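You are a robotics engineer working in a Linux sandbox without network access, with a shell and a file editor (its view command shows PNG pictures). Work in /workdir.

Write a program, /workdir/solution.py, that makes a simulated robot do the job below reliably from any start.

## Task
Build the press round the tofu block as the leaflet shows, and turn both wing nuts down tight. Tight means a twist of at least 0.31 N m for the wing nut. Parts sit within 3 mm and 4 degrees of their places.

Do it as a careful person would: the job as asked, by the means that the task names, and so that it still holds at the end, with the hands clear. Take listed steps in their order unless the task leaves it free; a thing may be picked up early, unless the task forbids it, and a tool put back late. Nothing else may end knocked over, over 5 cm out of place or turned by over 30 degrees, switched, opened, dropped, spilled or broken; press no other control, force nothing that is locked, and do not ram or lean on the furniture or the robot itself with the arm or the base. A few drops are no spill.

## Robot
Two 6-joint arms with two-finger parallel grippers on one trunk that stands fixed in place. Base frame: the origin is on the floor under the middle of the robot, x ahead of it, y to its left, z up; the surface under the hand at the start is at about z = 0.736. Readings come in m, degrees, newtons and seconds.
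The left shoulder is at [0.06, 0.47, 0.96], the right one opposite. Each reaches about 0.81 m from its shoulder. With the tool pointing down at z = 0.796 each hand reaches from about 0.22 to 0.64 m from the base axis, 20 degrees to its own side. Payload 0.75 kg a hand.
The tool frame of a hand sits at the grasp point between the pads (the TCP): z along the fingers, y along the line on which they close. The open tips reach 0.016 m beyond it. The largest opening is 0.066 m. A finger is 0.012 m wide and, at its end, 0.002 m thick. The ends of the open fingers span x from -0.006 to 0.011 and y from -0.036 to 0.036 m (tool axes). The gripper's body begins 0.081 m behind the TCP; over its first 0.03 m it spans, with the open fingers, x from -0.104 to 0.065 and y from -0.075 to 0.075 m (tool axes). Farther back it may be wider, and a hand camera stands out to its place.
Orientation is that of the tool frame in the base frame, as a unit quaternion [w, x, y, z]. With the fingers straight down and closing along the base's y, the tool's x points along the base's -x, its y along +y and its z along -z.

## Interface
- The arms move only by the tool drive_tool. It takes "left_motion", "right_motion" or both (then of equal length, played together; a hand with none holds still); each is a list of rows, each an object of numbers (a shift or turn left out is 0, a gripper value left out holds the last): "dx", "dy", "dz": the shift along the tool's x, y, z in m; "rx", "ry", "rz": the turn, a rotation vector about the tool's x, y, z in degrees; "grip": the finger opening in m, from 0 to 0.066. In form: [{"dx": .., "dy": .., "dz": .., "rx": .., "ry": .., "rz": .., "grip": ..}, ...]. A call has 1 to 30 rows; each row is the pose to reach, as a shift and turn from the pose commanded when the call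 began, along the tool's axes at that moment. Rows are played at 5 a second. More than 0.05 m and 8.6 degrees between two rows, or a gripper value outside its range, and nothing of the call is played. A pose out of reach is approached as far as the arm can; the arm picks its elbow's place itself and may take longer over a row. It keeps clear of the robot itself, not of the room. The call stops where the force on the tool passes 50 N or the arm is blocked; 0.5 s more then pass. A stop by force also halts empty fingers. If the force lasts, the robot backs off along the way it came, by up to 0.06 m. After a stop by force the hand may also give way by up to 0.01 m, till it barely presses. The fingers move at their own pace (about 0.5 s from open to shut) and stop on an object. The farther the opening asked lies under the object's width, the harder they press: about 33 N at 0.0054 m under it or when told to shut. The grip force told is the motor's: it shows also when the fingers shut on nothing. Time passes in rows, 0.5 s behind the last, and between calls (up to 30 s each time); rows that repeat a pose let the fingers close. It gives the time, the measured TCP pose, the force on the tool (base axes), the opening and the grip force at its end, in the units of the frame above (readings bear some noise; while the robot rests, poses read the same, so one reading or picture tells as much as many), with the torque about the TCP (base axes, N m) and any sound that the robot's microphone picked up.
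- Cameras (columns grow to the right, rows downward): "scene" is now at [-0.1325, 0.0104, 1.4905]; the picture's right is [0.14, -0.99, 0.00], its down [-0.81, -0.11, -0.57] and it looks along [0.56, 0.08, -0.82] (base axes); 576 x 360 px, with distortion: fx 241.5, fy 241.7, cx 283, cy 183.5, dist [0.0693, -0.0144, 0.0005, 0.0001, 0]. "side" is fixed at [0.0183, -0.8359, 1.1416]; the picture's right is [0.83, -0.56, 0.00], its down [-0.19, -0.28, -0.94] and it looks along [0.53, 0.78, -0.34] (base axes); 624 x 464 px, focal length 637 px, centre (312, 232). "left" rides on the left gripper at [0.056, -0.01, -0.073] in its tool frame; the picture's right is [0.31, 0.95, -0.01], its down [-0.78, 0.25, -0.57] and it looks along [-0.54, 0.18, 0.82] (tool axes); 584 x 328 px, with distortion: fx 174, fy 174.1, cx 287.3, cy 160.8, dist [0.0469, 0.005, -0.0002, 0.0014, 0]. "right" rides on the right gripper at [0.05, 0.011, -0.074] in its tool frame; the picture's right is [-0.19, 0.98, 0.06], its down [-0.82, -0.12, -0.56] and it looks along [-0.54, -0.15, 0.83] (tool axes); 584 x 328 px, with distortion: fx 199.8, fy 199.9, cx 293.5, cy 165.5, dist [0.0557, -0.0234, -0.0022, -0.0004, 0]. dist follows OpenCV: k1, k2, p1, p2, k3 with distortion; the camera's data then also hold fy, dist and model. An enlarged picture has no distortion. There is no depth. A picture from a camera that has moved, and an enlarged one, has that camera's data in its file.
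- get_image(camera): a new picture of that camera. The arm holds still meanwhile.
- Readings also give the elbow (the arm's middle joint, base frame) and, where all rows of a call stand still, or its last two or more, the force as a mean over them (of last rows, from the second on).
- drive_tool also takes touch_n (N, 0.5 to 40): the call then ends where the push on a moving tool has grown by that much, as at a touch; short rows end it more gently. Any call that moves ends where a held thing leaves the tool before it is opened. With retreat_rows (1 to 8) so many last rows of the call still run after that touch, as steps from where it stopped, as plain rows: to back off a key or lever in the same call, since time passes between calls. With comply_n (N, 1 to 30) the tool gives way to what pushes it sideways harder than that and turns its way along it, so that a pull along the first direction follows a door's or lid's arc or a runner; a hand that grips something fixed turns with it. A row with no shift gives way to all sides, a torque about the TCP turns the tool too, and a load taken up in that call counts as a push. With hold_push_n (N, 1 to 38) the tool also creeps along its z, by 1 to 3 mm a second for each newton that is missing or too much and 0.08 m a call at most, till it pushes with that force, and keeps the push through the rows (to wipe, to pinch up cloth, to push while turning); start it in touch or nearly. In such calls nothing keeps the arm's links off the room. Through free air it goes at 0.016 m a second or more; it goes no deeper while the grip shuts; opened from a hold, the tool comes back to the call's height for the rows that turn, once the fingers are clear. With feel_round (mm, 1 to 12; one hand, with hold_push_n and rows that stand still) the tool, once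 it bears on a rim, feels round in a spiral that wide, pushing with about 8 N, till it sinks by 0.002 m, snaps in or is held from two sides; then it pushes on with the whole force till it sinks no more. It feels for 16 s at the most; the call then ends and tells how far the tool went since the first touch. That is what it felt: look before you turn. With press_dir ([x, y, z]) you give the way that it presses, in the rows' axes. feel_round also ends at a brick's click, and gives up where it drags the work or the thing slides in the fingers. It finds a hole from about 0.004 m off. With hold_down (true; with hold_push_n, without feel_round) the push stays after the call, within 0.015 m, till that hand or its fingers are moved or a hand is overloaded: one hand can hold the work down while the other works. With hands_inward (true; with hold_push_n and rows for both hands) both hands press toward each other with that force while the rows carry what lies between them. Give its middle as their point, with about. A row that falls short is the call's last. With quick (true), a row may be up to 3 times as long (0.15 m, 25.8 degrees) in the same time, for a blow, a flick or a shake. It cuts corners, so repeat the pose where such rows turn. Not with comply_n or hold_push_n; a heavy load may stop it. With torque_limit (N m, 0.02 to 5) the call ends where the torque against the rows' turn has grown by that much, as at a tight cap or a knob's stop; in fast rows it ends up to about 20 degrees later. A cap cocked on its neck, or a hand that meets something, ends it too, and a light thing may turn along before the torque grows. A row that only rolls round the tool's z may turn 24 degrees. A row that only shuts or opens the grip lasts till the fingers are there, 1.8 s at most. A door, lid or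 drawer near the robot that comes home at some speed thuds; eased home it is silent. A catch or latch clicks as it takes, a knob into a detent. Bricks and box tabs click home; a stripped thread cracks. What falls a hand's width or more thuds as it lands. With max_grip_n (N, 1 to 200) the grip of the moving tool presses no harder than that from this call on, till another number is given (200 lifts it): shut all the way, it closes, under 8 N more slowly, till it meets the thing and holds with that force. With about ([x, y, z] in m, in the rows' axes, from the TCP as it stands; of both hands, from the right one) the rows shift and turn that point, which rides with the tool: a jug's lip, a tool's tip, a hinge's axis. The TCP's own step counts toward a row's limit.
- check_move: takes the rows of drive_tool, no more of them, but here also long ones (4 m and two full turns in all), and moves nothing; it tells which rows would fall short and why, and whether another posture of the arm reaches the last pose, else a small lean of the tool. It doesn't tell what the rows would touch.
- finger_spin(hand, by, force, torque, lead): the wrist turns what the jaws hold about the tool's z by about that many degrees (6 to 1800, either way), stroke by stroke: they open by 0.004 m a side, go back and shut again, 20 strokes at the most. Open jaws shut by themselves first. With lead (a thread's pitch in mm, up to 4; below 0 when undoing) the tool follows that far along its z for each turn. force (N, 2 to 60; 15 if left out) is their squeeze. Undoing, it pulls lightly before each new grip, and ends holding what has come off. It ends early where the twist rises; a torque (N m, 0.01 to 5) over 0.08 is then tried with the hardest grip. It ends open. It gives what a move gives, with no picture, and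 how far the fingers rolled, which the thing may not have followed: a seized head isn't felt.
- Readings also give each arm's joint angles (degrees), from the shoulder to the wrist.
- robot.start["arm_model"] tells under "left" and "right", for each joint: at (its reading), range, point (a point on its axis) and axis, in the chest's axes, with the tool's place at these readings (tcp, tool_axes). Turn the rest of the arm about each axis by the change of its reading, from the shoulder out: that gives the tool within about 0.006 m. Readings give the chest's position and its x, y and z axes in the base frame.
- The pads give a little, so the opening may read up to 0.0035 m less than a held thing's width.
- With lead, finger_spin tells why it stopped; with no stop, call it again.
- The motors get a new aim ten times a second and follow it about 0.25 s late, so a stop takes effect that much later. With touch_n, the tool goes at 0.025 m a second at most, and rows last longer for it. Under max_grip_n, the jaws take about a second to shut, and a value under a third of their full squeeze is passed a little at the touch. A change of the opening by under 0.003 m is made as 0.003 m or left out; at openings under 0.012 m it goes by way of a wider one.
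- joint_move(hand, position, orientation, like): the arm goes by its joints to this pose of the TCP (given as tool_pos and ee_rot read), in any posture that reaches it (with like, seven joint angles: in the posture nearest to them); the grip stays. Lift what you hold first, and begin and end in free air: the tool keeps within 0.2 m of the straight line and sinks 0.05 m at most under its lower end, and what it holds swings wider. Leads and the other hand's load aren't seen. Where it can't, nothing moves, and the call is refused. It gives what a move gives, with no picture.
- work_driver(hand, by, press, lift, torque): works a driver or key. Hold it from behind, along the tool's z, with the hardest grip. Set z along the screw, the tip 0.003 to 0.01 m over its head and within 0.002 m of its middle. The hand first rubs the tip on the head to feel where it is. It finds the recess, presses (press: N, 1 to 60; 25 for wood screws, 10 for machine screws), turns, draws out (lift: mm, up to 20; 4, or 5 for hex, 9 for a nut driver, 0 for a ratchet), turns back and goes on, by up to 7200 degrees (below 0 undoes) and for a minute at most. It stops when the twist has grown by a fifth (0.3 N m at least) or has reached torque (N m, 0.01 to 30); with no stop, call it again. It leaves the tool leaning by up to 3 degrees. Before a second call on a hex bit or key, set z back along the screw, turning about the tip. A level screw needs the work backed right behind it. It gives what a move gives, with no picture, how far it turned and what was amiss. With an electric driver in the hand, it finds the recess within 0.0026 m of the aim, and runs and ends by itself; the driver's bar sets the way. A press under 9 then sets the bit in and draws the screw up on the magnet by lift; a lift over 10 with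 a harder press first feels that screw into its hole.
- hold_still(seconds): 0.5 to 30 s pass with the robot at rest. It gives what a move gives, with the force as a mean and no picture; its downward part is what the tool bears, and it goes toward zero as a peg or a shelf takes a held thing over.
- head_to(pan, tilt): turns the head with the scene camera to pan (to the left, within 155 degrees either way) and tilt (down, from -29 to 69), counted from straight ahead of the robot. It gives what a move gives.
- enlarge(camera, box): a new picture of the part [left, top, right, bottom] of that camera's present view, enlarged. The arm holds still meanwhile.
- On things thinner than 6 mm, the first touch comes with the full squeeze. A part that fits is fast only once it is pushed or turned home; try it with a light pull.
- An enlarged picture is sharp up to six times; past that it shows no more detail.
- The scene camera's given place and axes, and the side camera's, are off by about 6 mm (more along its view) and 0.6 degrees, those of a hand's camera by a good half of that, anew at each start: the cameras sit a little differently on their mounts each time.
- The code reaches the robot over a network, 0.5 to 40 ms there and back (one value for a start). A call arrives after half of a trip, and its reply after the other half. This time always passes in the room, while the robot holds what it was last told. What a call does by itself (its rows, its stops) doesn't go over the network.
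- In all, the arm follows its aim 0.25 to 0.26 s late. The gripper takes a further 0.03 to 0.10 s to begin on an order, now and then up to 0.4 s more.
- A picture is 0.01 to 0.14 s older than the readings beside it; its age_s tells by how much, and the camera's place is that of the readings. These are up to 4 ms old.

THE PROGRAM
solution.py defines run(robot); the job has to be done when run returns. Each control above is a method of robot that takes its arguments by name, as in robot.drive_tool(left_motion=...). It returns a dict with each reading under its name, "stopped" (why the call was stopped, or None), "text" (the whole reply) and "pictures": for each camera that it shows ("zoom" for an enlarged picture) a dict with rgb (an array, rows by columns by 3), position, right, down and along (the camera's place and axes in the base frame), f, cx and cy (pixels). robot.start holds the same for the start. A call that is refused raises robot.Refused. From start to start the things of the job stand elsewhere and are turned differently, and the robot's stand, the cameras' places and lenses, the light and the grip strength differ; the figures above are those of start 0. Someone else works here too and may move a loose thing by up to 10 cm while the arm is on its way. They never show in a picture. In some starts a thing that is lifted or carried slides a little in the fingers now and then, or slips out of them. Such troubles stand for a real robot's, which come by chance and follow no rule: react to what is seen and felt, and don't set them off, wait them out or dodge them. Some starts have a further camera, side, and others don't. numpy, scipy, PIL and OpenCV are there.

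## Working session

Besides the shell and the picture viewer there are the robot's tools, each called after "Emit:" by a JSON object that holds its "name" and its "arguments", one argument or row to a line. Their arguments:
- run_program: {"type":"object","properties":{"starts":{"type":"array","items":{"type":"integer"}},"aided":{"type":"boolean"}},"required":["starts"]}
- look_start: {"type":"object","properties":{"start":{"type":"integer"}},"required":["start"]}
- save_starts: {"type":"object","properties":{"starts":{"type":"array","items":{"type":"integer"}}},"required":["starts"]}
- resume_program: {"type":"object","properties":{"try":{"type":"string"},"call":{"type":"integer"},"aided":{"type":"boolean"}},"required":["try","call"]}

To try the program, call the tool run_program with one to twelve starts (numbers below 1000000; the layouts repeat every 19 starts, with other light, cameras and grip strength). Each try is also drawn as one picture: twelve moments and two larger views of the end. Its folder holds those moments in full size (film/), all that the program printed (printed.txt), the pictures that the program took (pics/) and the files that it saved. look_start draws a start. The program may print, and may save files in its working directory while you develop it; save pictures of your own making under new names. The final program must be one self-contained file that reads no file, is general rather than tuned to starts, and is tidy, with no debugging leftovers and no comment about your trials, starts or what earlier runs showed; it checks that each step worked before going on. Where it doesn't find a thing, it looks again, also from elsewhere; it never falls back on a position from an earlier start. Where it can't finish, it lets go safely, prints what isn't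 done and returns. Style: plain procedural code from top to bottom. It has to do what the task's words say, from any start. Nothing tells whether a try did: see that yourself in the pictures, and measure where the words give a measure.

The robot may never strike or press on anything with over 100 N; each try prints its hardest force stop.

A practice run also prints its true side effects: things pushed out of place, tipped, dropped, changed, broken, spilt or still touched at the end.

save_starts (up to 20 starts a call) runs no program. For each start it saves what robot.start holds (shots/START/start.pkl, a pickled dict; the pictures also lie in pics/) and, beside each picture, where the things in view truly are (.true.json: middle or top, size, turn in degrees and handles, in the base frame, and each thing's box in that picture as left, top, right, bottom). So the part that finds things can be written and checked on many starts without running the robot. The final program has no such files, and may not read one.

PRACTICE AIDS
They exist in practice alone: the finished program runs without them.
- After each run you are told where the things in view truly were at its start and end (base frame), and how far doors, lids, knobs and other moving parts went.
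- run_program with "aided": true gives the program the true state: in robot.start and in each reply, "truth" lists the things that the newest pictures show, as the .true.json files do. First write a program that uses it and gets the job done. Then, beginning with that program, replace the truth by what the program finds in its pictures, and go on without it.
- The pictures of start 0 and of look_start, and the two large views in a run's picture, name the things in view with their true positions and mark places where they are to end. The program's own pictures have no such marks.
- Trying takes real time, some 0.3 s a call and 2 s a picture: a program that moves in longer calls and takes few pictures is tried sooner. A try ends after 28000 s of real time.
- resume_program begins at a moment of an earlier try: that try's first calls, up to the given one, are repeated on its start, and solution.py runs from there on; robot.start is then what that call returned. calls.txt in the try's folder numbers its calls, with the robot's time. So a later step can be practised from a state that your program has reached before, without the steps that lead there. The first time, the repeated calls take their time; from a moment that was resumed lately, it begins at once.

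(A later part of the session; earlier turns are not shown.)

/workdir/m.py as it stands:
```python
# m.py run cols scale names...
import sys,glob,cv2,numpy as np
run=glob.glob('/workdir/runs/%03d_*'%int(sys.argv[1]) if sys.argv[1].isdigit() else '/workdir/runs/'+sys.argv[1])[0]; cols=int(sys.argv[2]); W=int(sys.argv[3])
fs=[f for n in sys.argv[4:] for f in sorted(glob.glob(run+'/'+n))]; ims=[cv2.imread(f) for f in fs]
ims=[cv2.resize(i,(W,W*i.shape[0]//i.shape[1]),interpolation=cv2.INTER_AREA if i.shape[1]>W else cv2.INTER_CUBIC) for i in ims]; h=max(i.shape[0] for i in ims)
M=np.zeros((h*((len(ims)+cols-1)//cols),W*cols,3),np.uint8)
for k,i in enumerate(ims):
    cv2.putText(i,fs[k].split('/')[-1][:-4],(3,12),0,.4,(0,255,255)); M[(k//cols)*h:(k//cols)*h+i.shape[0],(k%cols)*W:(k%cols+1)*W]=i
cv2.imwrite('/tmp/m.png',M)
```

```bash
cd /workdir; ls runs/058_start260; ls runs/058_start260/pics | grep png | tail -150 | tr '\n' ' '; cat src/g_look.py
```

```text
calls.txt
film
film.png
pics
printed.txt
solution.py
724_zoom.png 725_zoom.png 727_left.png 728_zoom.png 729_zoom.png 732_left.png 733_zoom.png 734_zoom.png 754_left.png 755_zoom.png 756_zoom.png 759_zoom.png 760_zoom.png 762_left.png 763_zoom.png 764_zoom.png 776_left.png 777_zoom.png 778_zoom.png 781_left.png 782_zoom.png 783_zoom.png 785_left.png 786_zoom.png 787_zoom.png 805_left.png 806_zoom.png 807_zoom.png 811_zoom.png 816_zoom.png 817_zoom.png 818_zoom.png 819_zoom.png 820_zoom.png 821_zoom.png 822_zoom.png 824_right.png 825_zoom.png 827_right.png 828_zoom.png 830_right.png 831_zoom.png 833_zoom.png 835_left.png 836_zoom.png 838_left.png 839_zoom.png 842_left.png 843_zoom.png 847_left.png 848_zoom.png 850_left.png 851_zoom.png 853_left.png 854_zoom.png 856_left.png 857_zoom.png 860_right.png 861_zoom.png 863_right.png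 864_zoom.png 866_right.png 867_zoom.png 869_right.png 870_zoom.png 872_zoom.png 874_right.png 875_zoom.png 877_right.png 878_zoom.png 880_right.png 881_zoom.png 883_zoom.png 885_right.png 886_zoom.png 889_right.png 890_zoom.png 892_right.png 893_zoom.png 895_zoom.png 897_right.png 898_zoom.png 900_right.png 901_zoom.png 904_right.png 905_zoom.png 907_zoom.png 908_zoom.png 909_zoom.png 910_zoom.png 911_zoom.png 912_zoom.png 913_zoom.png 914_zoom.png 915_zoom.png 916_zoom.png 918_right.png 919_zoom.png 921_right.png 922_zoom.png 924_right.png 925_zoom.png 929_left.png 930_zoom.png 932_left.png 933_zoom.png 935_left.png 936_zoom.png 938_left.png 939_zoom.png 942_right.png 943_zoom.png 945_right.png 946_zoom.png 948_right.png 949_zoom.png 951_right.png 952_zoom.png 954_zoom.png 956_right.png 957_zoom.png 959_right.png 960_zoom.png 962_right.png 963_zoom.png 965_zoom.png 967_right.png 968_zoom.png 970_right.png 971_zoom.png 973_right.png 974_zoom.png 977_zoom.png 978_zoom.png 979_zoom.png 980_zoom.png 981_zoom.png 982_zoom.png 983_zoom.png 984_zoom.png 985_zoom.png 986_zoom.png 988_right.png 989_zoom.png 991_right.png 992_zoom.png 994_right.png 995_zoom.png 998_left.png 999_zoom.png # ---------------------------------------------------------------- looking

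PART_COUNTS = {"tofu": 1, "wide side": 2, "plate": 1, "narrow side": 2, "bar": 1, "wide end": 2, "narrow end": 2,
               "collar": 2, "nut": 2}
REVERSIBLE = ("tofu", "wide side", "wide end", "bar", "collar")
UPPER_ARM_SHAPE, FOREARM_SHAPE = box_shape((-35, -45, 0), (95, 45, 335)), box_shape((-32, -35, -310), (32, 35, 25))


def hand_body(arm, margin=1.5 * MM):
    return dict(shape=gripper_shape(arm["opening"], arm["mount"][:3, 3]), pose=hand_pose(arm), margin=margin)


def finger_body(arm):
    body = hand_body(arm, 0.8 * MM)
    body["shape"]["solids"] = body["shape"]["solids"][:4]
    return body


def arm_bodies(cell):
    bodies = []
    for arm in cell["arms"]:
        frames = twist(arm["error"][WHOLE], MIDDLE) @ arm_frames(arm, arm["joints"])
        bodies += [hand_body(arm, 3 * MM), dict(shape=UPPER_ARM_SHAPE, pose=frames[1]),
                   dict(shape=FOREARM_SHAPE, pose=frames[3])]
    return bodies


def enlarged(cell, name, pose, points):
    """An enlarged picture in which that camera, at that pose, shows these points."""
    picture = cell["robot"].start["pictures"][name]
    whole = np.array(picture["rgb"].shape[1::-1])
    pixels = project(dict(pose=pose, f=picture["f"], centre=(picture["cx"], picture["cy"])), points)[0]
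    size = whole * np.clip((np.ptp(pixels, axis=0) / whole).max(), 1 / 6, 0.98)
    corner = np.clip((pixels.min(0) + pixels.max(0) - size) / 2, 0, whole - size)
    return cell["robot"].enlarge(camera=name, box=np.r_[corner, corner + size].astype(int).tolist())["pictures"]["zoom"]


def scene_view(cell, points):
    pose = cell["scene"]["pose"]
    picture = enlarged(cell, "scene", pose, points)
    return make_view(picture, cell["scene"]["grey"], pose, arm_bodies(cell), cell["parts"])


def hand_view(cell, arm, points=None):
    side, pose = arm["side"], hand_pose(arm) @ arm["mount"]
    if points is None:
        picture = cell["robot"].get_image(camera=side)["pictures"][side]
    else:
        picture = enlarged(cell, side, pose, points)
    return dict(make_view(picture, arm["grey"], pose, [finger_body(arm)], cell["parts"]), joints=arm["joints"])


def table_views(cell):
    return [scene_view(cell, box_corners((NEAR, y - 0.3, TABLE), (FAR, y + 0.3, TABLE + 0.03))) for y in (-0.3, 0, 0.3)]


def fit_hand(arm, own_views, other_views, bodies, freedoms, others=()):
    """A fit in which the hand may be elsewhere than thought. Gives the tool's pose and the doubt about it."""
    joints = own_views[0]["joints"]
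    tool = dict(pose=true_pose(arm, joints))
    riders = [tool] + [body for body in bodies if body is arm["held"]]
    for view in own_views:
        view["pose"], view["hiding"][0]["pose"] = tool["pose"] @ arm["mount"], tool["pose"]
        riders += [view, view["hiding"][0]]
    effects = error_effects(arm, joints)
    free = freedom(riders, tool["pose"][:3, 3], effects @ arm["doubt"] @ effects.T)
    fit(own_views + other_views, bodies, [free] + freedoms, others)
    return tool["pose"], free["doubt"]


def resize(cell, size):
    cell.update(size=size, shapes=part_shapes(size))
    for part in cell["parts"]:
        part["shape"] = cell["shapes"][part["kind"]]


def find_base(cell, views):
    """Finds the base; how far off it seems tells the size of all the parts."""
    eye = cell["scene"]["pose"][:3, 3]
    found = []
    for size in np.arange(0.93, 1.14, 0.05) * MM:
        for base in search(views[1:2], part_shapes(size)["base"], 0, [], 1):
            fit(views, [base], [freedom([base], base["pose"][:3, 3], [0.02, 0.01, 0.02, 0, 0, DEG])])
            factor = (eye[2] - TABLE) / (eye[2] - base["pose"][2, 3])
            base["pose"][:3, 3] = eye + (base["pose"][:3, 3] - eye) * factor
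            found.append(dict(base, kind="base", size=size * factor))
    cell["base"] = max(found, key=lambda base: base["match"], default=dict(match=0))
    if cell["base"]["match"] < 0.7:
        raise Failed("the base was not found")
    cell["parts"] = [cell["base"]]
    resize(cell, cell["base"]["size"])


def missing_kinds(cell):
    return [kind for kind, count in PART_COUNTS.items() for _ in range(count - len(parts_of(cell, kind)))]


def standing_height(kind):
    return DISH_FLOOR * MM if kind == "tofu" else 0


def find_standing_parts(cell, views):
    for kind in missing_kinds(cell):
        found = search(views, cell["shapes"][kind], standing_height(kind), cell["parts"], 6)
        if found and found[0]["match"] > 0.86:
            cell["parts"].append(dict(found[0], kind=kind))
        if not found or found[0]["match"] < 0.9: print('  search', kind, [('%.2f' % f['match'], (f['pose'][:3, 3] / MM).round()) for f in found[:2]])  # DEV


def find_dish(cell, near):
    """Finds the dish and its size near that pose by its edges and blue area, unless it shows better where it was."""
    known = parts_of(cell, "dish")
    cell["parts"] = [part for part in cell["parts"] if not among(part, known)]
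    pose = level_pose(np.r_[near[:2, 3], TABLE], yaw_of(near))
    view = scene_view(cell, pose[:3, 3] + Z * 0.02 + ring_ways(8) * 0.11)
    dishes = [dict(kind="dish", shape=finished(dish_shape(), size), pose=pose)
              for size in np.arange(0.91, 1.14, 0.02) * MM]
    for dish in dishes:
        fit([view], [dish], [sliding(dish, 8 * MM, 5 * DEG)], cell["parts"])
    print('  dish', [round(d['match'], 2) for d in known + dishes])
    blue = (view["paints"][..., BLUE] - 0.65) * ~covered_by(view, cell["parts"])
    best = max(known + dishes, key=lambda dish: dish["match"] * max(blue[covered_by(view, [dish])].sum(), 1))
    best.update({"home": dish["home"] for dish in known if "home" in dish})
    cell["parts"].append(best)


def parts_of(cell, kind):
    return [part for part in cell["parts"] if part["kind"] == kind]


def forget_part(cell, part):
    cell["parts"] = [other for other in cell["parts"] if other is not part]


def press_parts(cell):
    return [cell["base"]] + cell["built"]


def frame_parts(cell):
    """The boards and the plate, which can slide on the base together."""
    return cell["built"][1:10]


def loose_parts(cell):
    return [part for part in cell["parts"] if not among(part, press_parts(cell))]


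def covered(cell, part):
    """Whether the part lies so deep under the plate that too little of it shows to measure it."""
    return part["kind"] in ("tofu", "narrow side") and not free_places(cell, "plate")


def lookout_joints(arm):
    """High poses from which a hand's camera sees its side of the table."""
    side = np.sign(arm["shoulder"][1])
    poses = []
    for x, y, tilt, aside, spin in ((0.42, 0.33, 0, 0, -130), (0.58, 0.33, 15, 15, -60), (0.52, 0.18, 20, -20, 0),
                                    (0.42, 0.08, 25, 15, 70), (0.36, 0.17, 0, -10, 140)):
        bearing = np.arctan2(side * y - arm["shoulder"][1], x - arm["shoulder"][0])
        poses.append(level_pose((x, side * y, TABLE + 0.21), bearing) @ turn(np.r_[aside, -tilt, 0] * DEG)
                     @ turn(Y * np.pi) @ turn(-Z * side * spin * DEG))
    return joints_for(arm, np.array(poses))


def relearn(arm, sightings, stretch):
    forget_error(arm, slice(None))
    forget_error(arm, STRETCH, stretch)
    for view, free in sightings:
        tool = view["pose"] @ inverse(arm["mount"])
        learn_error(arm, view["joints"], tool, free["doubt"])
        forget_error(arm, LOCAL)


def find_mount(arm, views):
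    """Finds where the hand's camera truly sits by the outline of the fingers; their dark inner edges are evened out."""
    darkest = np.float32([0.48, -np.inf, -np.inf])
    on_tool = [dict(view, pose=arm["mount"], hiding=[], tones=np.maximum(view["tones"], darkest)) for view in views]
    fingers = dict(finger_body(arm), pose=np.eye(4), margin=0)
    fit(on_tool, [fingers], [freedom(on_tool, arm["mount"][:3, 3], [3.5 * MM] * 3 + [0.25 * DEG] * 3)])
    if fingers["match"] < 0.35:
        raise Failed(f"the {arm['side']} hand's camera does not show its fingers")
    arm["mount"] = on_tool[0]["pose"]


def calibrate(cell, scene_views):
    """Finds where the cameras truly sit, how the arms err, and how large the parts truly are."""
    parts, sightings = cell["parts"], []
    for arm in cell["arms"]:
        views = []
        for joints in lookout_joints(arm):
            follow(cell, [(arm, [joints])], 0.045)
            views.append(hand_view(cell, arm))
        park(cell)
        find_mount(arm, views)
        good = []
        for least, view in itertools.product((0.7, 0.55, 0.45), views):
            if not among(view, good):
                tool, doubt = fit_hand(arm, [view], [], parts, [])
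                if view["match"] > least:
                    learn_error(arm, view["joints"], tool, doubt)
                    forget_error(arm, LOCAL, 4)
                    good.append(view)
        if len(good) < 3:
            raise Failed(f"the {arm['side']} hand's camera did not find the parts")
        sightings.append([(view, freedom([view] + view["hiding"], view["hiding"][0]["pose"][:3, 3],
                                         [2 * MM] * 3 + [0.5 * DEG] * 3)) for view in good])
    head = freedom(scene_views + [cell["scene"]], cell["base"]["pose"][:3, 3], [2 * MM] * 3 + [0.6 * DEG] * 3)
    hands = [free for own in sightings for _, free in own]
    fit(scene_views + [view for own in sightings for view, _ in own], parts,
        [head] + hands + [sliding(part, 2 * MM, 2 * DEG) for part in parts[1:]], rounds=4, guess=False)
    for arm, own in zip(cell["arms"], sightings):
        relearn(arm, own, 1)
    factor = 1 / (1 + np.mean([arm["error"][STRETCH] for arm in cell["arms"]]))
    for thing in parts + scene_views + [cell["scene"]] + [view for own in sightings for view, _ in own]:
        thing["pose"] = stretched(thing["pose"], factor)
    resize(cell, cell["size"] * factor)
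    for arm, own in zip(cell["arms"], sightings):
        relearn(arm, own, 0.2)


def survey(cell, pan):
    """Finds the parts and gets to know the robot's errors, with the head turned so many degrees to the left."""
    robot = cell["robot"]
    for arm in cell["arms"]:
        forget_error(arm, slice(None))
        take_command(cell, arm)
    follow(cell, [(arm, [parked_joints(arm)]) for arm in cell["arms"]], 0.045)
    robot.head_to(pan=pan, tilt=50)
    picture = robot.get_image(camera="scene")["pictures"]["scene"]
    cell.update(parts=[], scene=dict(pose=camera_pose(picture), grey=table_grey(picture)))
    views = table_views(cell)
    find_base(cell, views)
    find_standing_parts(cell, views)
    calibrate(cell, views)
    robot_frame = twist(np.mean([arm["error"][WHOLE] for arm in cell["arms"]], 0), MIDDLE)
    cell["front"] = carry_points(robot_frame, (0.225, 0, TABLE)) * [1, 1, 0] + Z * TABLE
    cell["fixtures"] = [dict(shape=box_shape((-400, -700, 0), corner), pose=shift(cell["front"]))
                        for corner in ((5, 700, 15), (-44, 700, 140))]
    review(cell)


def set_poses(bodies, poses):
    for body, pose in zip(bodies, poses):
        body["pose"] = pose


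def wider_and_wider(members):
    """Yields how widely to search. A long part is also tried farther along, since its long edges suit anywhere."""
    yield from (1, 4)
    for slide in (-0.035, 0.035) * int(members[0]["shape"]["span"] > 0.04):
        motion = shift(slide * members[0]["pose"][:3, 0])
        set_poses(members, [motion @ member["pose"] for member in members])
        yield 4


def look(cell, arm, target, spread, axes=np.eye(3), about=None):
    """Fits the hand, the target and the parts round it to new pictures. Tells whether the target was there.

    spread is how far the target is likely to have shifted and turned, along these axes and about that point.
    """
    middle, base = centre_of(target), cell["base"]
    radius = max(target["shape"]["span"] + 0.03, 0.06)
    frame = middle + ring_ways(8) * radius
    own = [hand_view(cell, arm)] + ([hand_view(cell, arm, middle + ring_ways(8) * 0.045)] if radius < 0.07 else [])
    scene = scene_view(cell, np.r_[frame + Z * 0.02, frame - Z * 0.06])
    near = [part for part in cell["parts"] if length(centre_of(part) - middle) < 0.15 + part["shape"]["span"]]
    press, before = press_parts(cell), [part["pose"] for part in cell["parts"]]
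    best, members = dict(match=0.62, poses=before), press if target is base else [target]
    for factor in wider_and_wider(members):
        freedoms = [sliding(part, 0.5 * MM, 0.4 * DEG) for part in near
                    if not (among(part, [target, base]) or covered(cell, part))]
        if target is not base:
            freedoms += [freedom(group, base["pose"][:3, 3], share * np.r_[1.5 * MM, 1.5 * MM, 0, 0, 0, 0.6 * DEG])
                         for group, share in ((press, factor), (frame_parts(cell), 0.5)) if group]
        freedoms.append(freedom(members, middle if about is None else about, factor * np.array(spread), axes))
        hand = fit_hand(arm, own, [scene], near, freedoms, [part for part in cell["parts"] if not among(part, near)])
        margin = 0.05 if factor == 1 else 0.03 + 5 / max(target["seen"], 1)
        if target["seen"] > 12 and target["match"] > best["match"] + margin:
            best = dict(match=target["match"], hand=hand, poses=[
                part["pose"] if part["match"] > 0.6 or among(part, press) else pose
                for part, pose in zip(cell["parts"], before)])
        set_poses(cell["parts"], before)
        if best["match"] > 0.88:
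            break
    set_poses(cell["parts"], best["poses"])
    target["match"] = best["match"]
    if "hand" in best:
        learn_error(arm, arm["joints"], *best["hand"])
    return "hand" in best


def refit(cell, views, members, far, angle):
    """Fits parts that slide together, widening the search where needed. Tells whether the first of them was there."""
    lead, before = members[0], [part["pose"] for part in members]
    best = dict(match=0.7, poses=before)
    for factor in wider_and_wider(members):
        fit(views, members, [freedom(members, lead["pose"][:3, 3], factor * np.r_[far, far, 0, 0, 0, angle])],
            [part for part in cell["parts"] if not among(part, members)])
        if lead["match"] > best["match"] + 0.05 or lead["seen"] < 8:
            best = dict(match=lead["match"], poses=[part["pose"] for part in members])
        set_poses(members, before)
        if best["match"] > 0.9:
            break
    set_poses(members, best["poses"])
    lead["match"] = best["match"]
    return best["poses"] is not before


def refit_press(cell, views):
    """Fits the press as a whole and, if that suits it badly, base and frame apart. Tells whether it was there."""
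    if refit(cell, views, press_parts(cell), 2 * MM, 1.5 * DEG) and cell["base"]["match"] > 0.85:
        return True
    print('  BASE APART', cell["base"]["match"])
    if frame_parts(cell):
        refit(cell, views, frame_parts(cell)[::-1], 2 * MM, 1.5 * DEG)
    return refit(cell, views, [cell["base"]], 2 * MM, 1.5 * DEG)


def find_press_again(cell, views):
    base, press = cell["base"], press_parts(cell)
    for found in search(views, base["shape"], 0, loose_parts(cell), 4):
        motion = turned_like(found["pose"], base["pose"]) @ inverse(base["pose"])
        set_poses(press, [motion @ part["pose"] for part in press])
        if refit_press(cell, views):
            return
    raise Failed("the base was not found")


def viewpoints(cell, arm, spot, count):
    """Joints for poses, well apart, in which the hand points at the spot from some way off and has a free view."""
    poses = pinch_poses(spot, *combinations(range(0, 360, 30), (20, 38, 55), [0], (0, 90, 180, 270))) @ shift(-Z * 0.2)
    hidden = first_hits(spot, (poses @ arm["mount"])[:, :3, 3], cell["parts"])[0] < 1
    costs = hand_costs(arm, poses, OPEN, obstacles(cell), 0.03) + 2 * poses[:, 2, 2] + 5 * hidden
    costs[poses[:, 0, 3] - HAND * poses[:, 0, 2] < 0.2] = np.inf
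    chosen = []
    while len(chosen) < count and np.isfinite(costs.min()):
        chosen.append(poses[costs.argmin()])
        costs += 6 * ramp(np.linalg.norm((poses - chosen[-1])[:, :3, 3], axis=1), 0.2, 0)
    return [joints_for(arm, pose) for pose in chosen]


def views_round(cell, arm, spot, radius, count):
    """Views of all within the radius of that spot, by the hand's camera from so many sides."""
    park(cell, arm)
    arm["grip"], views = OPEN, []
    for joints in viewpoints(cell, arm, spot, count):
        travel(cell, arm, joints)
        view = hand_view(cell, arm)
        tool, doubt = fit_hand(arm, [view], [], cell["parts"], [])
        if view["match"] > 0.7:
            learn_error(arm, arm["joints"], tool, doubt)
        views.append(hand_view(cell, arm, spot + ring_ways(8) * radius))
    return views


def sweep_views(cell, arm):
    """Views by the hand's camera that cover its side of the table."""
    side = np.sign(arm["shoulder"][1])
    return [view for x, y in ((0.52, 0.06), (0.62, 0.35), (0.38, 0.48), (0.34, 0.2))
            for view in views_round(cell, arm, np.r_[x, side * y, TABLE + 0.01], 0.25, 1)]


def with_changes(cell, view):
    return dict(view, changed=changed_pixels(view, cell["press view"])) if "press view" in cell else view


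def likely_spots(cell, shape, views, checked):
    """Up to three new points on the table where the views seem to show this shape, standing or lying.

    Far ones count less, since the leaflet there has pictures of the parts.
    """
    guesses = [guess for view in views for roll in (0, 90 * DEG)
               for guess in level_guesses(view, shape, 0, roll, cell["parts"])]
    spots = []
    for _, pose in sorted(guesses, key=lambda guess: 0.4 * ramp(guess[1][0, 3], 0.74, 0.79) - guess[0]):
        spot = centre_of(dict(shape=shape, pose=pose))
        if all(length(spot - other) > 0.7 * shape["span"] + 0.015 for other in spots + checked):
            spots.append(spot)
    return spots[:3]


def plainest_pose(kind, shape, pose):
    """Of the poses that look alike, the most upright one; a collar's x is level."""
    if kind in REVERSIBLE and pose[2, 2] < 0:
        pose = pose @ turn(X * np.pi, Z * shape["top"] / 2)
    if kind == "collar":
        pose = pose @ turn(Z * np.arctan2(-pose[2, 0], pose[2, 1]))
    for height in (0, standing_height(kind)):
        standing = level_pose(np.r_[centre_of(dict(shape=shape, pose=pose))[:2], TABLE + height], yaw_of(pose))
        if abs(carry_points(standing - pose, shape["corners"])).max() < 2 * MM:
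            return standing
    return pose


def find_near(cell, kind, spot):
    """Looks at that spot from several sides for a part that may lie anyhow. Tells whether it was there."""
    shape, known = cell["shapes"][kind], cell["parts"]
    radius = shape["span"] + 0.05
    park(cell)
    views = [with_changes(cell, scene_view(cell, spot + ring_ways(8) * radius))]
    views += views_round(cell, cell["arms"][int(spot[1] < 0)], spot, radius, 3)
    found = tumbled_search(views, shape, spot, known) + search(views, shape, standing_height(kind), known, 3)
    for part in sorted(found, key=lambda part: -part["merit"]):
        print('  near', kind, '%.2f/%d' % (part["match"], part["seen"]), (centre_of(part) - Z * TABLE) / MM, Rotation.from_matrix(part["pose"][:3, :3]).as_euler('ZYX') / DEG) if part["merit"] == max(p["merit"] for p in found) else None
        room = gaps(shape, [part["pose"]], [other for other in known if other["kind"] != "dish"])[0]
        if part["match"] > 0.75 and part["seen"] > 30 and room > -4 * MM:
            cell["parts"].append(dict(part, kind=kind, pose=plainest_pose(kind, shape, part["pose"])))
            return True
    return False


def find_lost(cell, kind):
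    """Looks for a part with the head's camera, and then with each hand's."""
    checked = []
    for arm in [None] + cell["arms"]:
        park(cell)
        views = sweep_views(cell, arm) if arm else [with_changes(cell, view) for view in table_views(cell)]
        spots = likely_spots(cell, cell["shapes"][kind], views, checked)
        if any(find_near(cell, kind, spot) for spot in spots):
            break
        checked += spots
    park(cell)


def review(cell):
    """Looks over the table with the arms away, and finds again whatever is not where it was thought to be."""
    park(cell)
    views, press = table_views(cell), press_parts(cell)
    if not refit_press(cell, views):
        find_press_again(cell, views)
    loose = loose_parts(cell)  # DEV
    before = [part["pose"] for part in loose]  # DEV
    cell["parts"] = press + [part for part in loose_parts(cell)
                             if refit(cell, views, [part], 3 * MM, 3 * DEG) or part["kind"] == "dish"]
    print('  review', *['%s %.2f %s%s' % (p['kind'], p['match'], (difference(b, p['pose']) / U6)[[0, 1, 5]], '' if among(p, cell['parts']) else ' LOST') for p, b in zip(loose, before) if p['match'] < .88 or length(difference(b, p['pose'])[:3]) > 1.5 * MM])
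    dish_known = parts_of(cell, "tofu") and parts_of(cell, "dish")
    for kind in missing_kinds(cell):
        find_lost(cell, kind)
    if parts_of(cell, "tofu") and not dish_known:
        find_dish(cell, parts_of(cell, "tofu")[0]["pose"])
```

View /workdir/runs/058_start260/film.png

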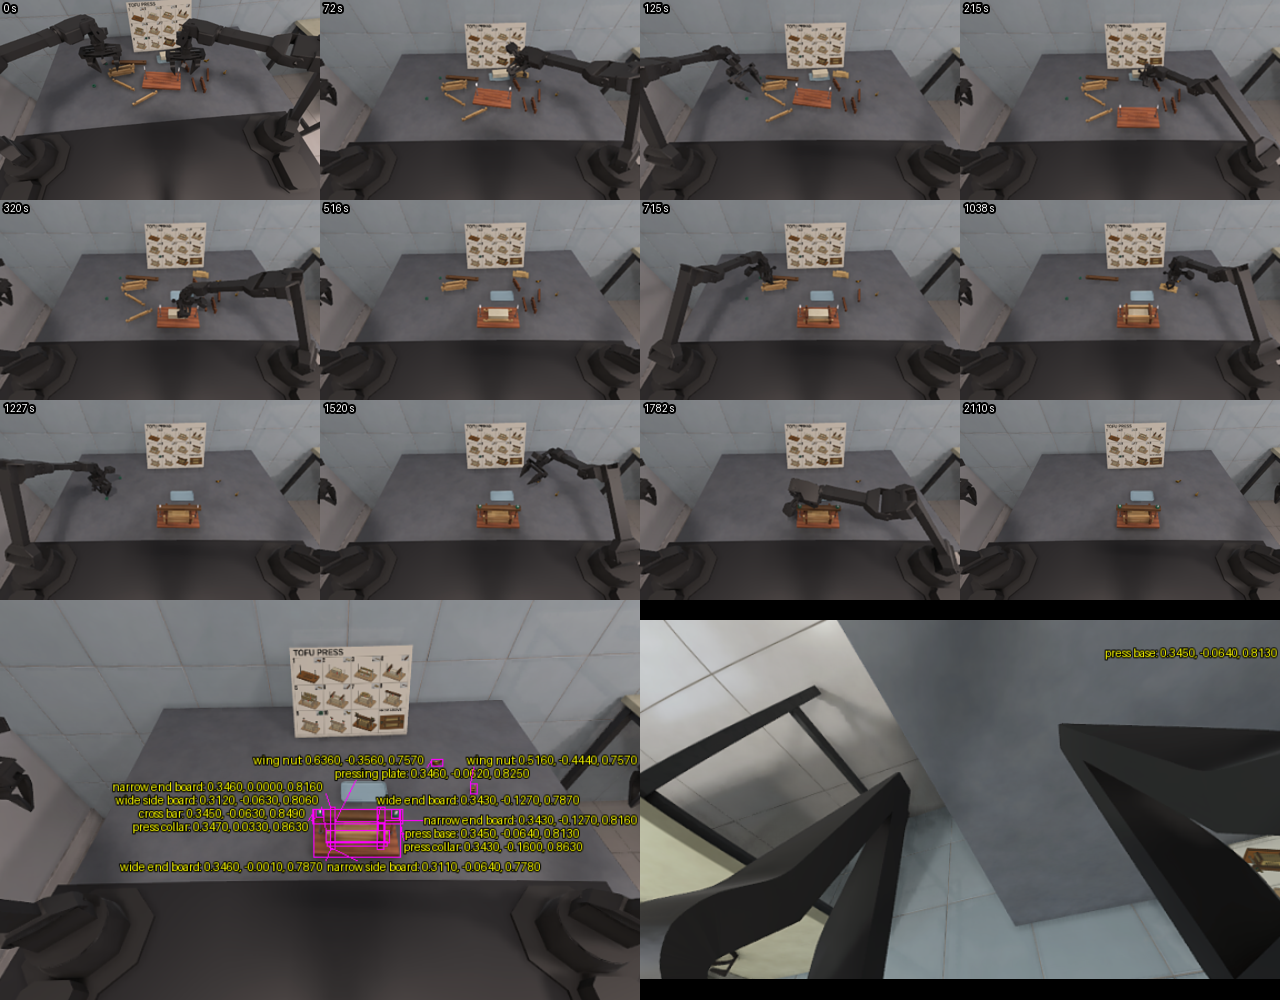

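```bash
cd /workdir; export PYTHONPATH=$PYTHONPATH:/workdir; sed -n 783,822p runs/058_start260/calls.txt | cut -c1-150; python m.py 058_start260 2 640 pics/805_left.png pics/806_zoom.png pics/807_zoom.png pics/811_zoom.png pics/786_zoom.png pics/822_zoom.png; cat src/c_vision.py
```

```text
783 1417.2 s enlarge
784 1422.8 s drive_tool
785 1422.8 s get_image
786 1423.0 s enlarge
787 1429.7 s drive_tool
788 1431.7 s drive_tool
789 1431.7 s get_image
790 1431.8 s enlarge
791 1441.3 s drive_tool
792 1446.9 s drive_tool
793 1446.9 s get_image
794 1447.0 s enlarge
795 1449.8 s drive_tool
796 1449.9 s get_image
797 1450.0 s enlarge
798 1453.4 s drive_tool
799 1453.4 s get_image
800 1453.5 s enlarge
801 1456.9 s drive_tool
802 1457.0 s get_image
803 1457.1 s enlarge
804 1462.2 s drive_tool
805 1468.0 s drive_tool
806 1468.0 s get_image
807 1468.2 s enlarge
808 1471.8 s drive_tool
809 1471.8 s get_image
810 1471.9 s enlarge
811 1475.3 s drive_tool
812 1475.4 s get_image
813 1475.5 s enlarge
814 1478.9 s drive_tool
815 1479.0 s get_image
816 1479.1 s enlarge
817 1484.3 s drive_tool
818 1484.4 s enlarge
819 1489.8 s drive_tool
820 1489.9 s get_image
821 1490.0 s enlarge
822 1494.4 s drive_tool
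# ---------------------------------------------------------------- pictures

def camera_pose(picture):
    axes = np.stack([picture["right"], picture["down"], picture["along"]], 1)
    pose = shift(picture["position"])
    pose[:3, :3] = Rotation.from_matrix(axes).as_matrix()
    return pose


def project(view, points):
    local = carry_points(inverse(view["pose"]), points)
    depth = local[..., 2]
    return local[..., :2] / np.maximum(depth, 1e-4)[..., None] * view["f"] + view["centre"], depth


def table_pixels(view):
    """Which pixels look towards the middle of the table."""
    flat = (np.indices(view["valid"].shape[::-1]).T - view["centre"]) / view["f"]
    rays, eye = flat @ view["pose"][:3, :2].T + view["pose"][:3, 2], view["pose"][:3, 3]
    spots = eye + rays * (TABLE - eye[2]) / np.minimum(rays[..., 2:], -1e-3)
    return view["valid"] & (abs(spots[..., 0] - 0.48) < 0.22) & (abs(spots[..., 1]) < 0.5)


def covered_by(view, bodies):
    """The pixels that these bodies cover."""
    mask = np.zeros(view["valid"].shape, np.uint8)
    for body in bodies:
        for solid in body["shape"]["solids"]:
            pixels, depth = project(view, carry_points(body["pose"], solid["corners"]))
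            if (depth > 0.005).sum() > 2:
                cv2.fillConvexPoly(mask, cv2.convexHull(pixels[depth > 0.005].round().astype(np.int32)), 1)
    return cv2.dilate(mask, np.ones((3, 3), np.uint8)) > 0


def undistorted(picture, pose):
    """The colours of a picture without its lens distortion, and the view that they belong to."""
    rgb = picture["rgb"].astype(np.float32)
    f, cx, cy = picture["f"], picture["cx"], picture["cy"]
    valid = np.ones(rgb.shape[:2], np.uint8)
    if np.any(picture.get("dist", 0)):
        lens, ideal = (np.array([[f, 0, cx], [0, fy, cy], [0, 0, 1.0]]) for fy in (picture["fy"], f))
        maps = cv2.initUndistortRectifyMap(lens, np.array(picture["dist"], float), None, ideal, valid.shape[::-1],
                                           cv2.CV_32FC1)
        rgb = cv2.remap(rgb, *maps, cv2.INTER_CUBIC, borderMode=cv2.BORDER_REPLICATE).clip(0)
        valid = cv2.remap(valid, *maps, cv2.INTER_NEAREST)
    valid = cv2.erode(valid, np.ones((7, 7), np.uint8), borderValue=0)
    return rgb, dict(pose=pose, f=f, centre=np.array([cx, cy]) - 0.5, valid=valid > 0)


def table_grey(picture):
    """The colour that the bare table has in this camera."""
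    rgb, view = undistorted(picture, camera_pose(picture))
    colours = cv2.blur(rgb, (3, 3))[table_pixels(view)] + 1
    colours = colours[colours.sum(1) > 0.6 * np.percentile(colours.sum(1), 70)]
    tints = np.log(colours[:, 0] / colours[:, 2])
    return np.median(colours[tints < np.percentile(tints, 20) + 0.12], 0)


def colour_cast(rgb, view, known):
    """The tint that is left on the bare table, since a camera balances each picture anew."""
    bare = cv2.blur(rgb, (3, 3))[table_pixels(view) & ~covered_by(view, known)][::7] + 0.01
    tints = bare / bare.mean(1, keepdims=True)
    tints = tints[abs(tints - 1).max(1) < 0.12]
    return np.median(tints, 0) if len(tints) > 1000 else 1


def make_view(picture, grey, pose, hiding, parts):
    """A picture with maps of how well each pixel suits each paint. hiding are the robot's own bodies in it."""
    rgb, view = undistorted(picture, pose)
    rgb = rgb / grey
    rgb /= colour_cast(rgb, view, hiding + parts)
    red, green, blue = cv2.split(rgb)
    light = 0.3 * red + 0.55 * green + 0.15 * blue
    tones = cv2.merge([light, 0.7 * (red - blue), 1.2 * (green - (red + blue) / 2)])
    red, green, blue = cv2.split(cv2.GaussianBlur(rgb, (0, 0), 0.8))
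    warmth = (red - blue) / (red + 0.05)
    wood = ramp(warmth, 0.2, 0.33)
    white = np.maximum(ramp(warmth, 0.04, 0.1) * ramp(red, 0.7, 1.1), ramp(light, 1.25, 1.5)) * ramp(warmth, 0.42, 0.3)
    leaf = ramp((green - red) / (green + 0.08), 0.1, 0.25) * ramp((green - blue) / (green + 0.08), -0.03, 0.04)
    plain = 1 - np.maximum(np.maximum(wood, leaf), 0.6 * white)
    cool, black = ramp(warmth, 0.02, -0.06), ramp(red, 0.95, 0.6) * (1 - wood)
    paints = np.stack([plain, wood, white, leaf, cool, black, np.full_like(red, 0.8)], -1)
    return dict(view, tones=tones, paints=paints, hiding=hiding)


def in_picture(view, pixels, depth):
    height, width = view["valid"].shape
    columns = np.clip(pixels[..., 0], 0, width - 1).astype(int)
    rows = np.clip(pixels[..., 1], 0, height - 1).astype(int)
    return view["valid"][rows, columns] & (depth > 0.02)


def read_at(image, pixels):
    spots = pixels.reshape(len(pixels), -1, 2).astype(np.float32)
    values = cv2.remap(image, spots, None, cv2.INTER_LINEAR, borderMode=cv2.BORDER_REPLICATE)
    return values.reshape(pixels.shape[:-1] + image.shape[2:])


# ---------------------------------------------------------------- fitting shapes to edges

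def first_hits(eye, points, bodies):
    """Where the rays from eye through points first meet a body (1 is at the point), and the paint there."""
    reach = np.full(len(points), np.inf)
    paint = np.full(len(points), PLAIN)
    ways = unit(points - eye)
    for body in bodies:
        axes = body["pose"][:3, :3]
        start = (eye - body["pose"][:3, 3]) @ axes
        for solid in body["shape"]["solids"]:
            to_middle = axes @ (solid["middle"] - start)
            grown = body.get("margin", 0) - solid["skin"]
            span = solid["span"] + 2 * body.get("margin", 0)
            near = np.flatnonzero(to_middle @ to_middle - (ways @ to_middle) ** 2 < span ** 2)
            if not len(near):
                continue
            outside = solid["planes"][:, :3] @ start + solid["planes"][:, 3] - grown
            rate = (points[near] - eye) @ (axes @ solid["planes"][:, :3].T)
            crossing = -outside / np.where(abs(rate) < 1e-12, 1e-12, rate)
            enter = np.where(rate < 0, crossing, 0).max(1)
            leave = np.where(rate >= 0, crossing, np.inf).min(1)
            hit = (enter < leave) & (enter < reach[near]) & (enter > 0)
            reach[near[hit]] = enter[hit]
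            paint[near[hit]] = solid["paint"]
    return reach, paint


def visible_samples(view, bodies, others, spacing):
    """Points on those edges of the bodies that the view shows, about so many pixels apart.

    Wood of which only a sliver shows behind something white is left out, as the bright edge outshines its own.
    """
    eye = view["pose"][:3, 3]
    found = []
    for number, body in enumerate(bodies):
        shape = body["shape"]
        sight = unit(shape["core"] - carry_points(inverse(body["pose"]), eye))
        facing1, facing2 = -(sight * shape["face1"]).sum(1), -(sight * shape["face2"]).sum(1)
        bisector = shape["face1"] + shape["face2"]
        flank = ~bisector.any(1)
        across = np.cross(shape["along"], sight)
        slant = np.linalg.norm(across, axis=1)
        across = unit(across) * np.where((across * bisector).sum(1) < 0, -1, 1)[:, None]
        crease = np.minimum(facing1, facing2) > 0.02
        local = shape["core"] + shape["radius"][:, None] * np.where(crease[:, None], unit(bisector), across)
        points = carry_points(body["pose"], local)
        pixels, depth = project(view, points)
        density = view["f"] / np.maximum(depth, 0.02) * MM
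        stride = np.clip(np.round(spacing / (density * slant + 1e-6)), 1, 14).astype(int)
        keep = (flank | (np.maximum(facing1, facing2) > 0.02)) & (slant > 0.25) & (shape["step"] % stride == 0)
        keep = np.flatnonzero(keep & in_picture(view, pixels, depth))
        way, out = (project(view, carry_points(body["pose"], local[keep] + 1e-5 * v[keep]))[0] - pixels[keep]
                    for v in (shape["along"], across))
        normal = unit(way)[:, ::-1] * [1, -1]
        normal *= np.where((normal * out).sum(1) < 0, -1, 1)[:, None]
        found.append(dict(body=np.full(len(keep), number), local=local[keep], point=points[keep], pixel=pixels[keep],
                          normal=normal, density=density[keep], crease=crease[keep], paint=shape["paint"][keep],
                          trust=shape["trust"][keep], line=shape["line"][keep] + 1000 * number,
                          out=across[keep] @ body["pose"][:3, :3].T))
    samples = {name: np.concatenate([one[name] for one in found]) for name in found[0]}
    points = samples["point"] + np.multiply.outer((0, 2.5, -3.5), samples["out"] * MM / samples["density"][:, None])
    reach, paint = (values.reshape(3, -1) for values in first_hits(eye, points.reshape(-1, 3), bodies + others))
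    samples["behind"] = np.where(samples["crease"], samples["paint"], paint[1])
    clear = (1 - reach[0]) * np.linalg.norm(samples["point"] - eye, axis=1) < 0.5 * MM
    outshone = (samples["paint"] == WOOD) & (paint[2] == WHITE)
    return {name: values[clear & ~outshone] for name, values in samples.items()}


def edge_candidates(view, samples, reach):
    """For each sample the offsets of the likeliest edges along its normal, and how good they look."""
    step = 0.5 if reach.max() < 12 else 1.0
    half = int((reach.max() + 4) / step)
    offsets = np.arange(-half, half + 1) * step
    normal = samples["normal"][:, None]
    spots = samples["pixel"][:, None] + offsets[:, None] * normal
    tones = sum(read_at(view["tones"], spots + k * normal[..., ::-1] * [1, -1]) for k in (-1.5, 0, 1.5)) / 3
    slope = gaussian_filter1d(tones, 0.8 / step, axis=1, order=1) / step
    strength = np.linalg.norm(slope, axis=2)
    contrast = 3 * strength / (tones[..., 0] + 0.3)
    paints = read_at(view["paints"], spots)
    rows = np.arange(len(spots))
    inside = np.roll(paints[rows, :, samples["paint"]], int(2 / step), 1)
    outside = np.roll(paints[rows, :, samples["behind"]], -int(3 / step), 1)
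    quality = contrast ** 2 / (contrast ** 2 + 0.1 ** 2) * (0.15 + 0.85 * inside) * (0.3 + 0.7 * outside)
    before, after = np.roll(strength, 1, 1), np.roll(strength, -1, 1)
    quality *= (strength > before) & (strength >= after) & (abs(offsets) <= reach[:, None])
    places = offsets + step * 0.5 * (before - after) / np.minimum(before + after - 2 * strength, -1e-9)
    best = np.argsort(-quality, 1)[:, :4]
    quality = np.take_along_axis(quality, best, 1)
    return np.where(quality > 0, np.take_along_axis(places, best, 1), 0), quality


def freedom(members, about, spread, axes=np.eye(3)):
    """Bodies and views that may move together. spread: the likely shifts and turns along axes, or a covariance."""
    spread = np.array(spread, float)
    if spread.ndim == 2:
        basis = np.linalg.cholesky(spread + 1e-12 * np.eye(6))
    else:
        basis = (np.kron(np.eye(2), axes) * spread)[:, spread > 0]
    return dict(members=members, about=np.array(about), basis=basis, amount=np.zeros(basis.shape[1]))


def sliding(body, far, angle):
    return freedom([body], body["pose"][:3, 3], [far, far, 0, 0, 0, angle])


def among(thing, things):
    return any(thing is other for other in things)


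def sample_rates(view, bodies, samples, freedoms):
    """How far each sample moves along its normal, in pixels, with each way in which things may move."""
    local = carry_points(inverse(view["pose"]), samples["point"])
    normal = samples["normal"]
    pull = np.c_[normal, -(normal * local[:, :2]).sum(1) / local[:, 2]] * (view["f"] / local[:, 2:])
    pull = pull @ view["pose"][:3, :3].T
    blocks = []
    for free in freedoms:
        moves = np.array([among(body, free["members"]) for body in bodies], float) - among(view, free["members"])
        rates = np.c_[pull, np.cross(samples["point"] - free["about"], pull)] @ free["basis"]
        blocks.append(rates * moves[samples["body"], None])
    return np.concatenate(blocks, 1)


def match_edges(rates, places, quality, weight, amount, starts, blurs):
    """Improves several guesses at once while the pull of the edges is narrowed; gives the best and its doubt."""
    rates, places, quality = (v.astype(np.float32) for v in (rates, places, quality))
    size = len(amount)
    steps = starts
    for blur in blurs:
        misses = places - (steps.astype(np.float32) @ rates.T)[..., None]
        likely = quality * np.exp(-0.5 * np.minimum((misses / blur) ** 2, 40))
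        total = likely.sum(2)
        pull = weight * np.minimum(total, 1) * total / (total + 0.1) / (1 + 0.3 * blur ** 2)
        miss = (likely * misses).sum(2) / (total + 1e-9)
        stiffness = (rates.T * pull[:, None]) @ rates + np.eye(size)
        steps = steps + np.linalg.solve(stiffness, ((pull * miss) @ rates - steps - amount)[..., None])[..., 0]
    scores = likely.max(2) @ np.sqrt(weight) - 0.5 * ((steps + amount) ** 2).sum(1)
    return steps[np.argmax(scores)], np.linalg.inv(stiffness[np.argmax(scores)])


def fit(views, bodies, freedoms, others=(), rounds=3, guess=True):
    """Moves what is free till the bodies' edges lie on the pictures' edges. others only hide things.

    Each body gets "seen" (its samples in sight) and "match" (the share of them that found their edge); each freedom
    gets "doubt", the covariance that is left.
    """
    random = np.random.default_rng(0)
    size = sum(len(free["amount"]) for free in freedoms)
    doubt = np.eye(size)
    for body in bodies:
        body.update(seen=0, match=0.0)
    for view in views:
        view["match"] = 0.0
    for free in freedoms:
        free["doubt"] = free["basis"] @ free["basis"].T
    for lap in range(rounds):
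        columns = []
        for number, view in enumerate(views):
            samples = visible_samples(view, bodies, list(others) + view.get("hiding", []), 9 if lap == 0 else 6)
            if len(samples["body"]) < 3:
                continue
            rates = sample_rates(view, bodies, samples, freedoms)
            spread = np.sqrt(((rates @ doubt) * rates).sum(1))
            places, quality = edge_candidates(view, samples, np.minimum(3 * spread + (5 if lap == 1 else 3), 70))
            _, line, counts = np.unique(samples["line"], return_inverse=True, return_counts=True)
            bias = 0.15 ** 2 + (np.where(samples["crease"], 0.2, 0.1) * samples["density"]) ** 2
            weight = samples["trust"] * np.where(samples["crease"], 0.4, 1) / (0.3 ** 2 + counts[line] * bias)
            columns.append((rates, places, quality, weight, spread, samples["body"], np.full(len(weight), number),
                            samples["trust"] * np.where(samples["behind"] == samples["paint"], 0.3, 1)))
        if not columns:
            return
        rates, places, quality, weight, spread, owner, source, worth = (np.concatenate(c) for c in zip(*columns))
        amount = np.concatenate([free["amount"] for free in freedoms])
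        starts = np.zeros((1, size))
        blurs = [2.0, 1.4, 1.0, 0.8, 0.8] if lap < rounds - 1 else [1.0, 0.8, 0.8, 0.8]
        wide = np.percentile(spread, 85)
        if guess and lap == 0 and wide > 1.5:
            blur = float(np.clip(0.3 * wide, 2, 7))
            some = random.permutation(len(weight))[:300]
            guesses = random.normal(size=(3000 if wide > 5 else 400, size))
            guesses *= random.uniform(0.2, 1.3, (len(guesses), 1))
            misses = ((places[some] - (guesses @ rates[some].T)[..., None]) / blur).astype(np.float32)
            scores = (quality[some].astype(np.float32) / (1 + misses ** 2)).max(2) @ np.sqrt(weight[some])
            starts = np.r_[starts, guesses[np.argsort(-scores)[:24 if wide > 5 else 8]]]
            blurs = np.geomspace(blur * 1.2, 1.2, 9)
        step, doubt = match_edges(rates, places, quality, weight, amount, starts, blurs)
        first = 0
        for free in freedoms:
            own = slice(first, first + len(free["amount"]))
            first = own.stop
            motion = twist(free["basis"] @ step[own], free["about"])
            free["amount"] = free["amount"] + step[own]
            free["doubt"] = free["basis"] @ doubt[own, own] @ free["basis"].T
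            free["about"] = carry_points(motion, free["about"])
            for member in free["members"]:
                member["pose"] = motion @ member["pose"]
    hits = ramp((quality * np.exp(-0.5 * ((places - (rates @ step)[:, None]) / 1.3) ** 2)).max(1), 0.05, 0.4)
    for number, body in enumerate(bodies):
        own = owner == number
        body.update(seen=int(own.sum()), match=float(hits[own] @ worth[own] / (worth[own].sum() + 1e-9)))
    for number, view in enumerate(views):
        own = source == number
        view["match"] = float(hits[own] @ worth[own] / (worth[own].sum() + 1e-9))
```

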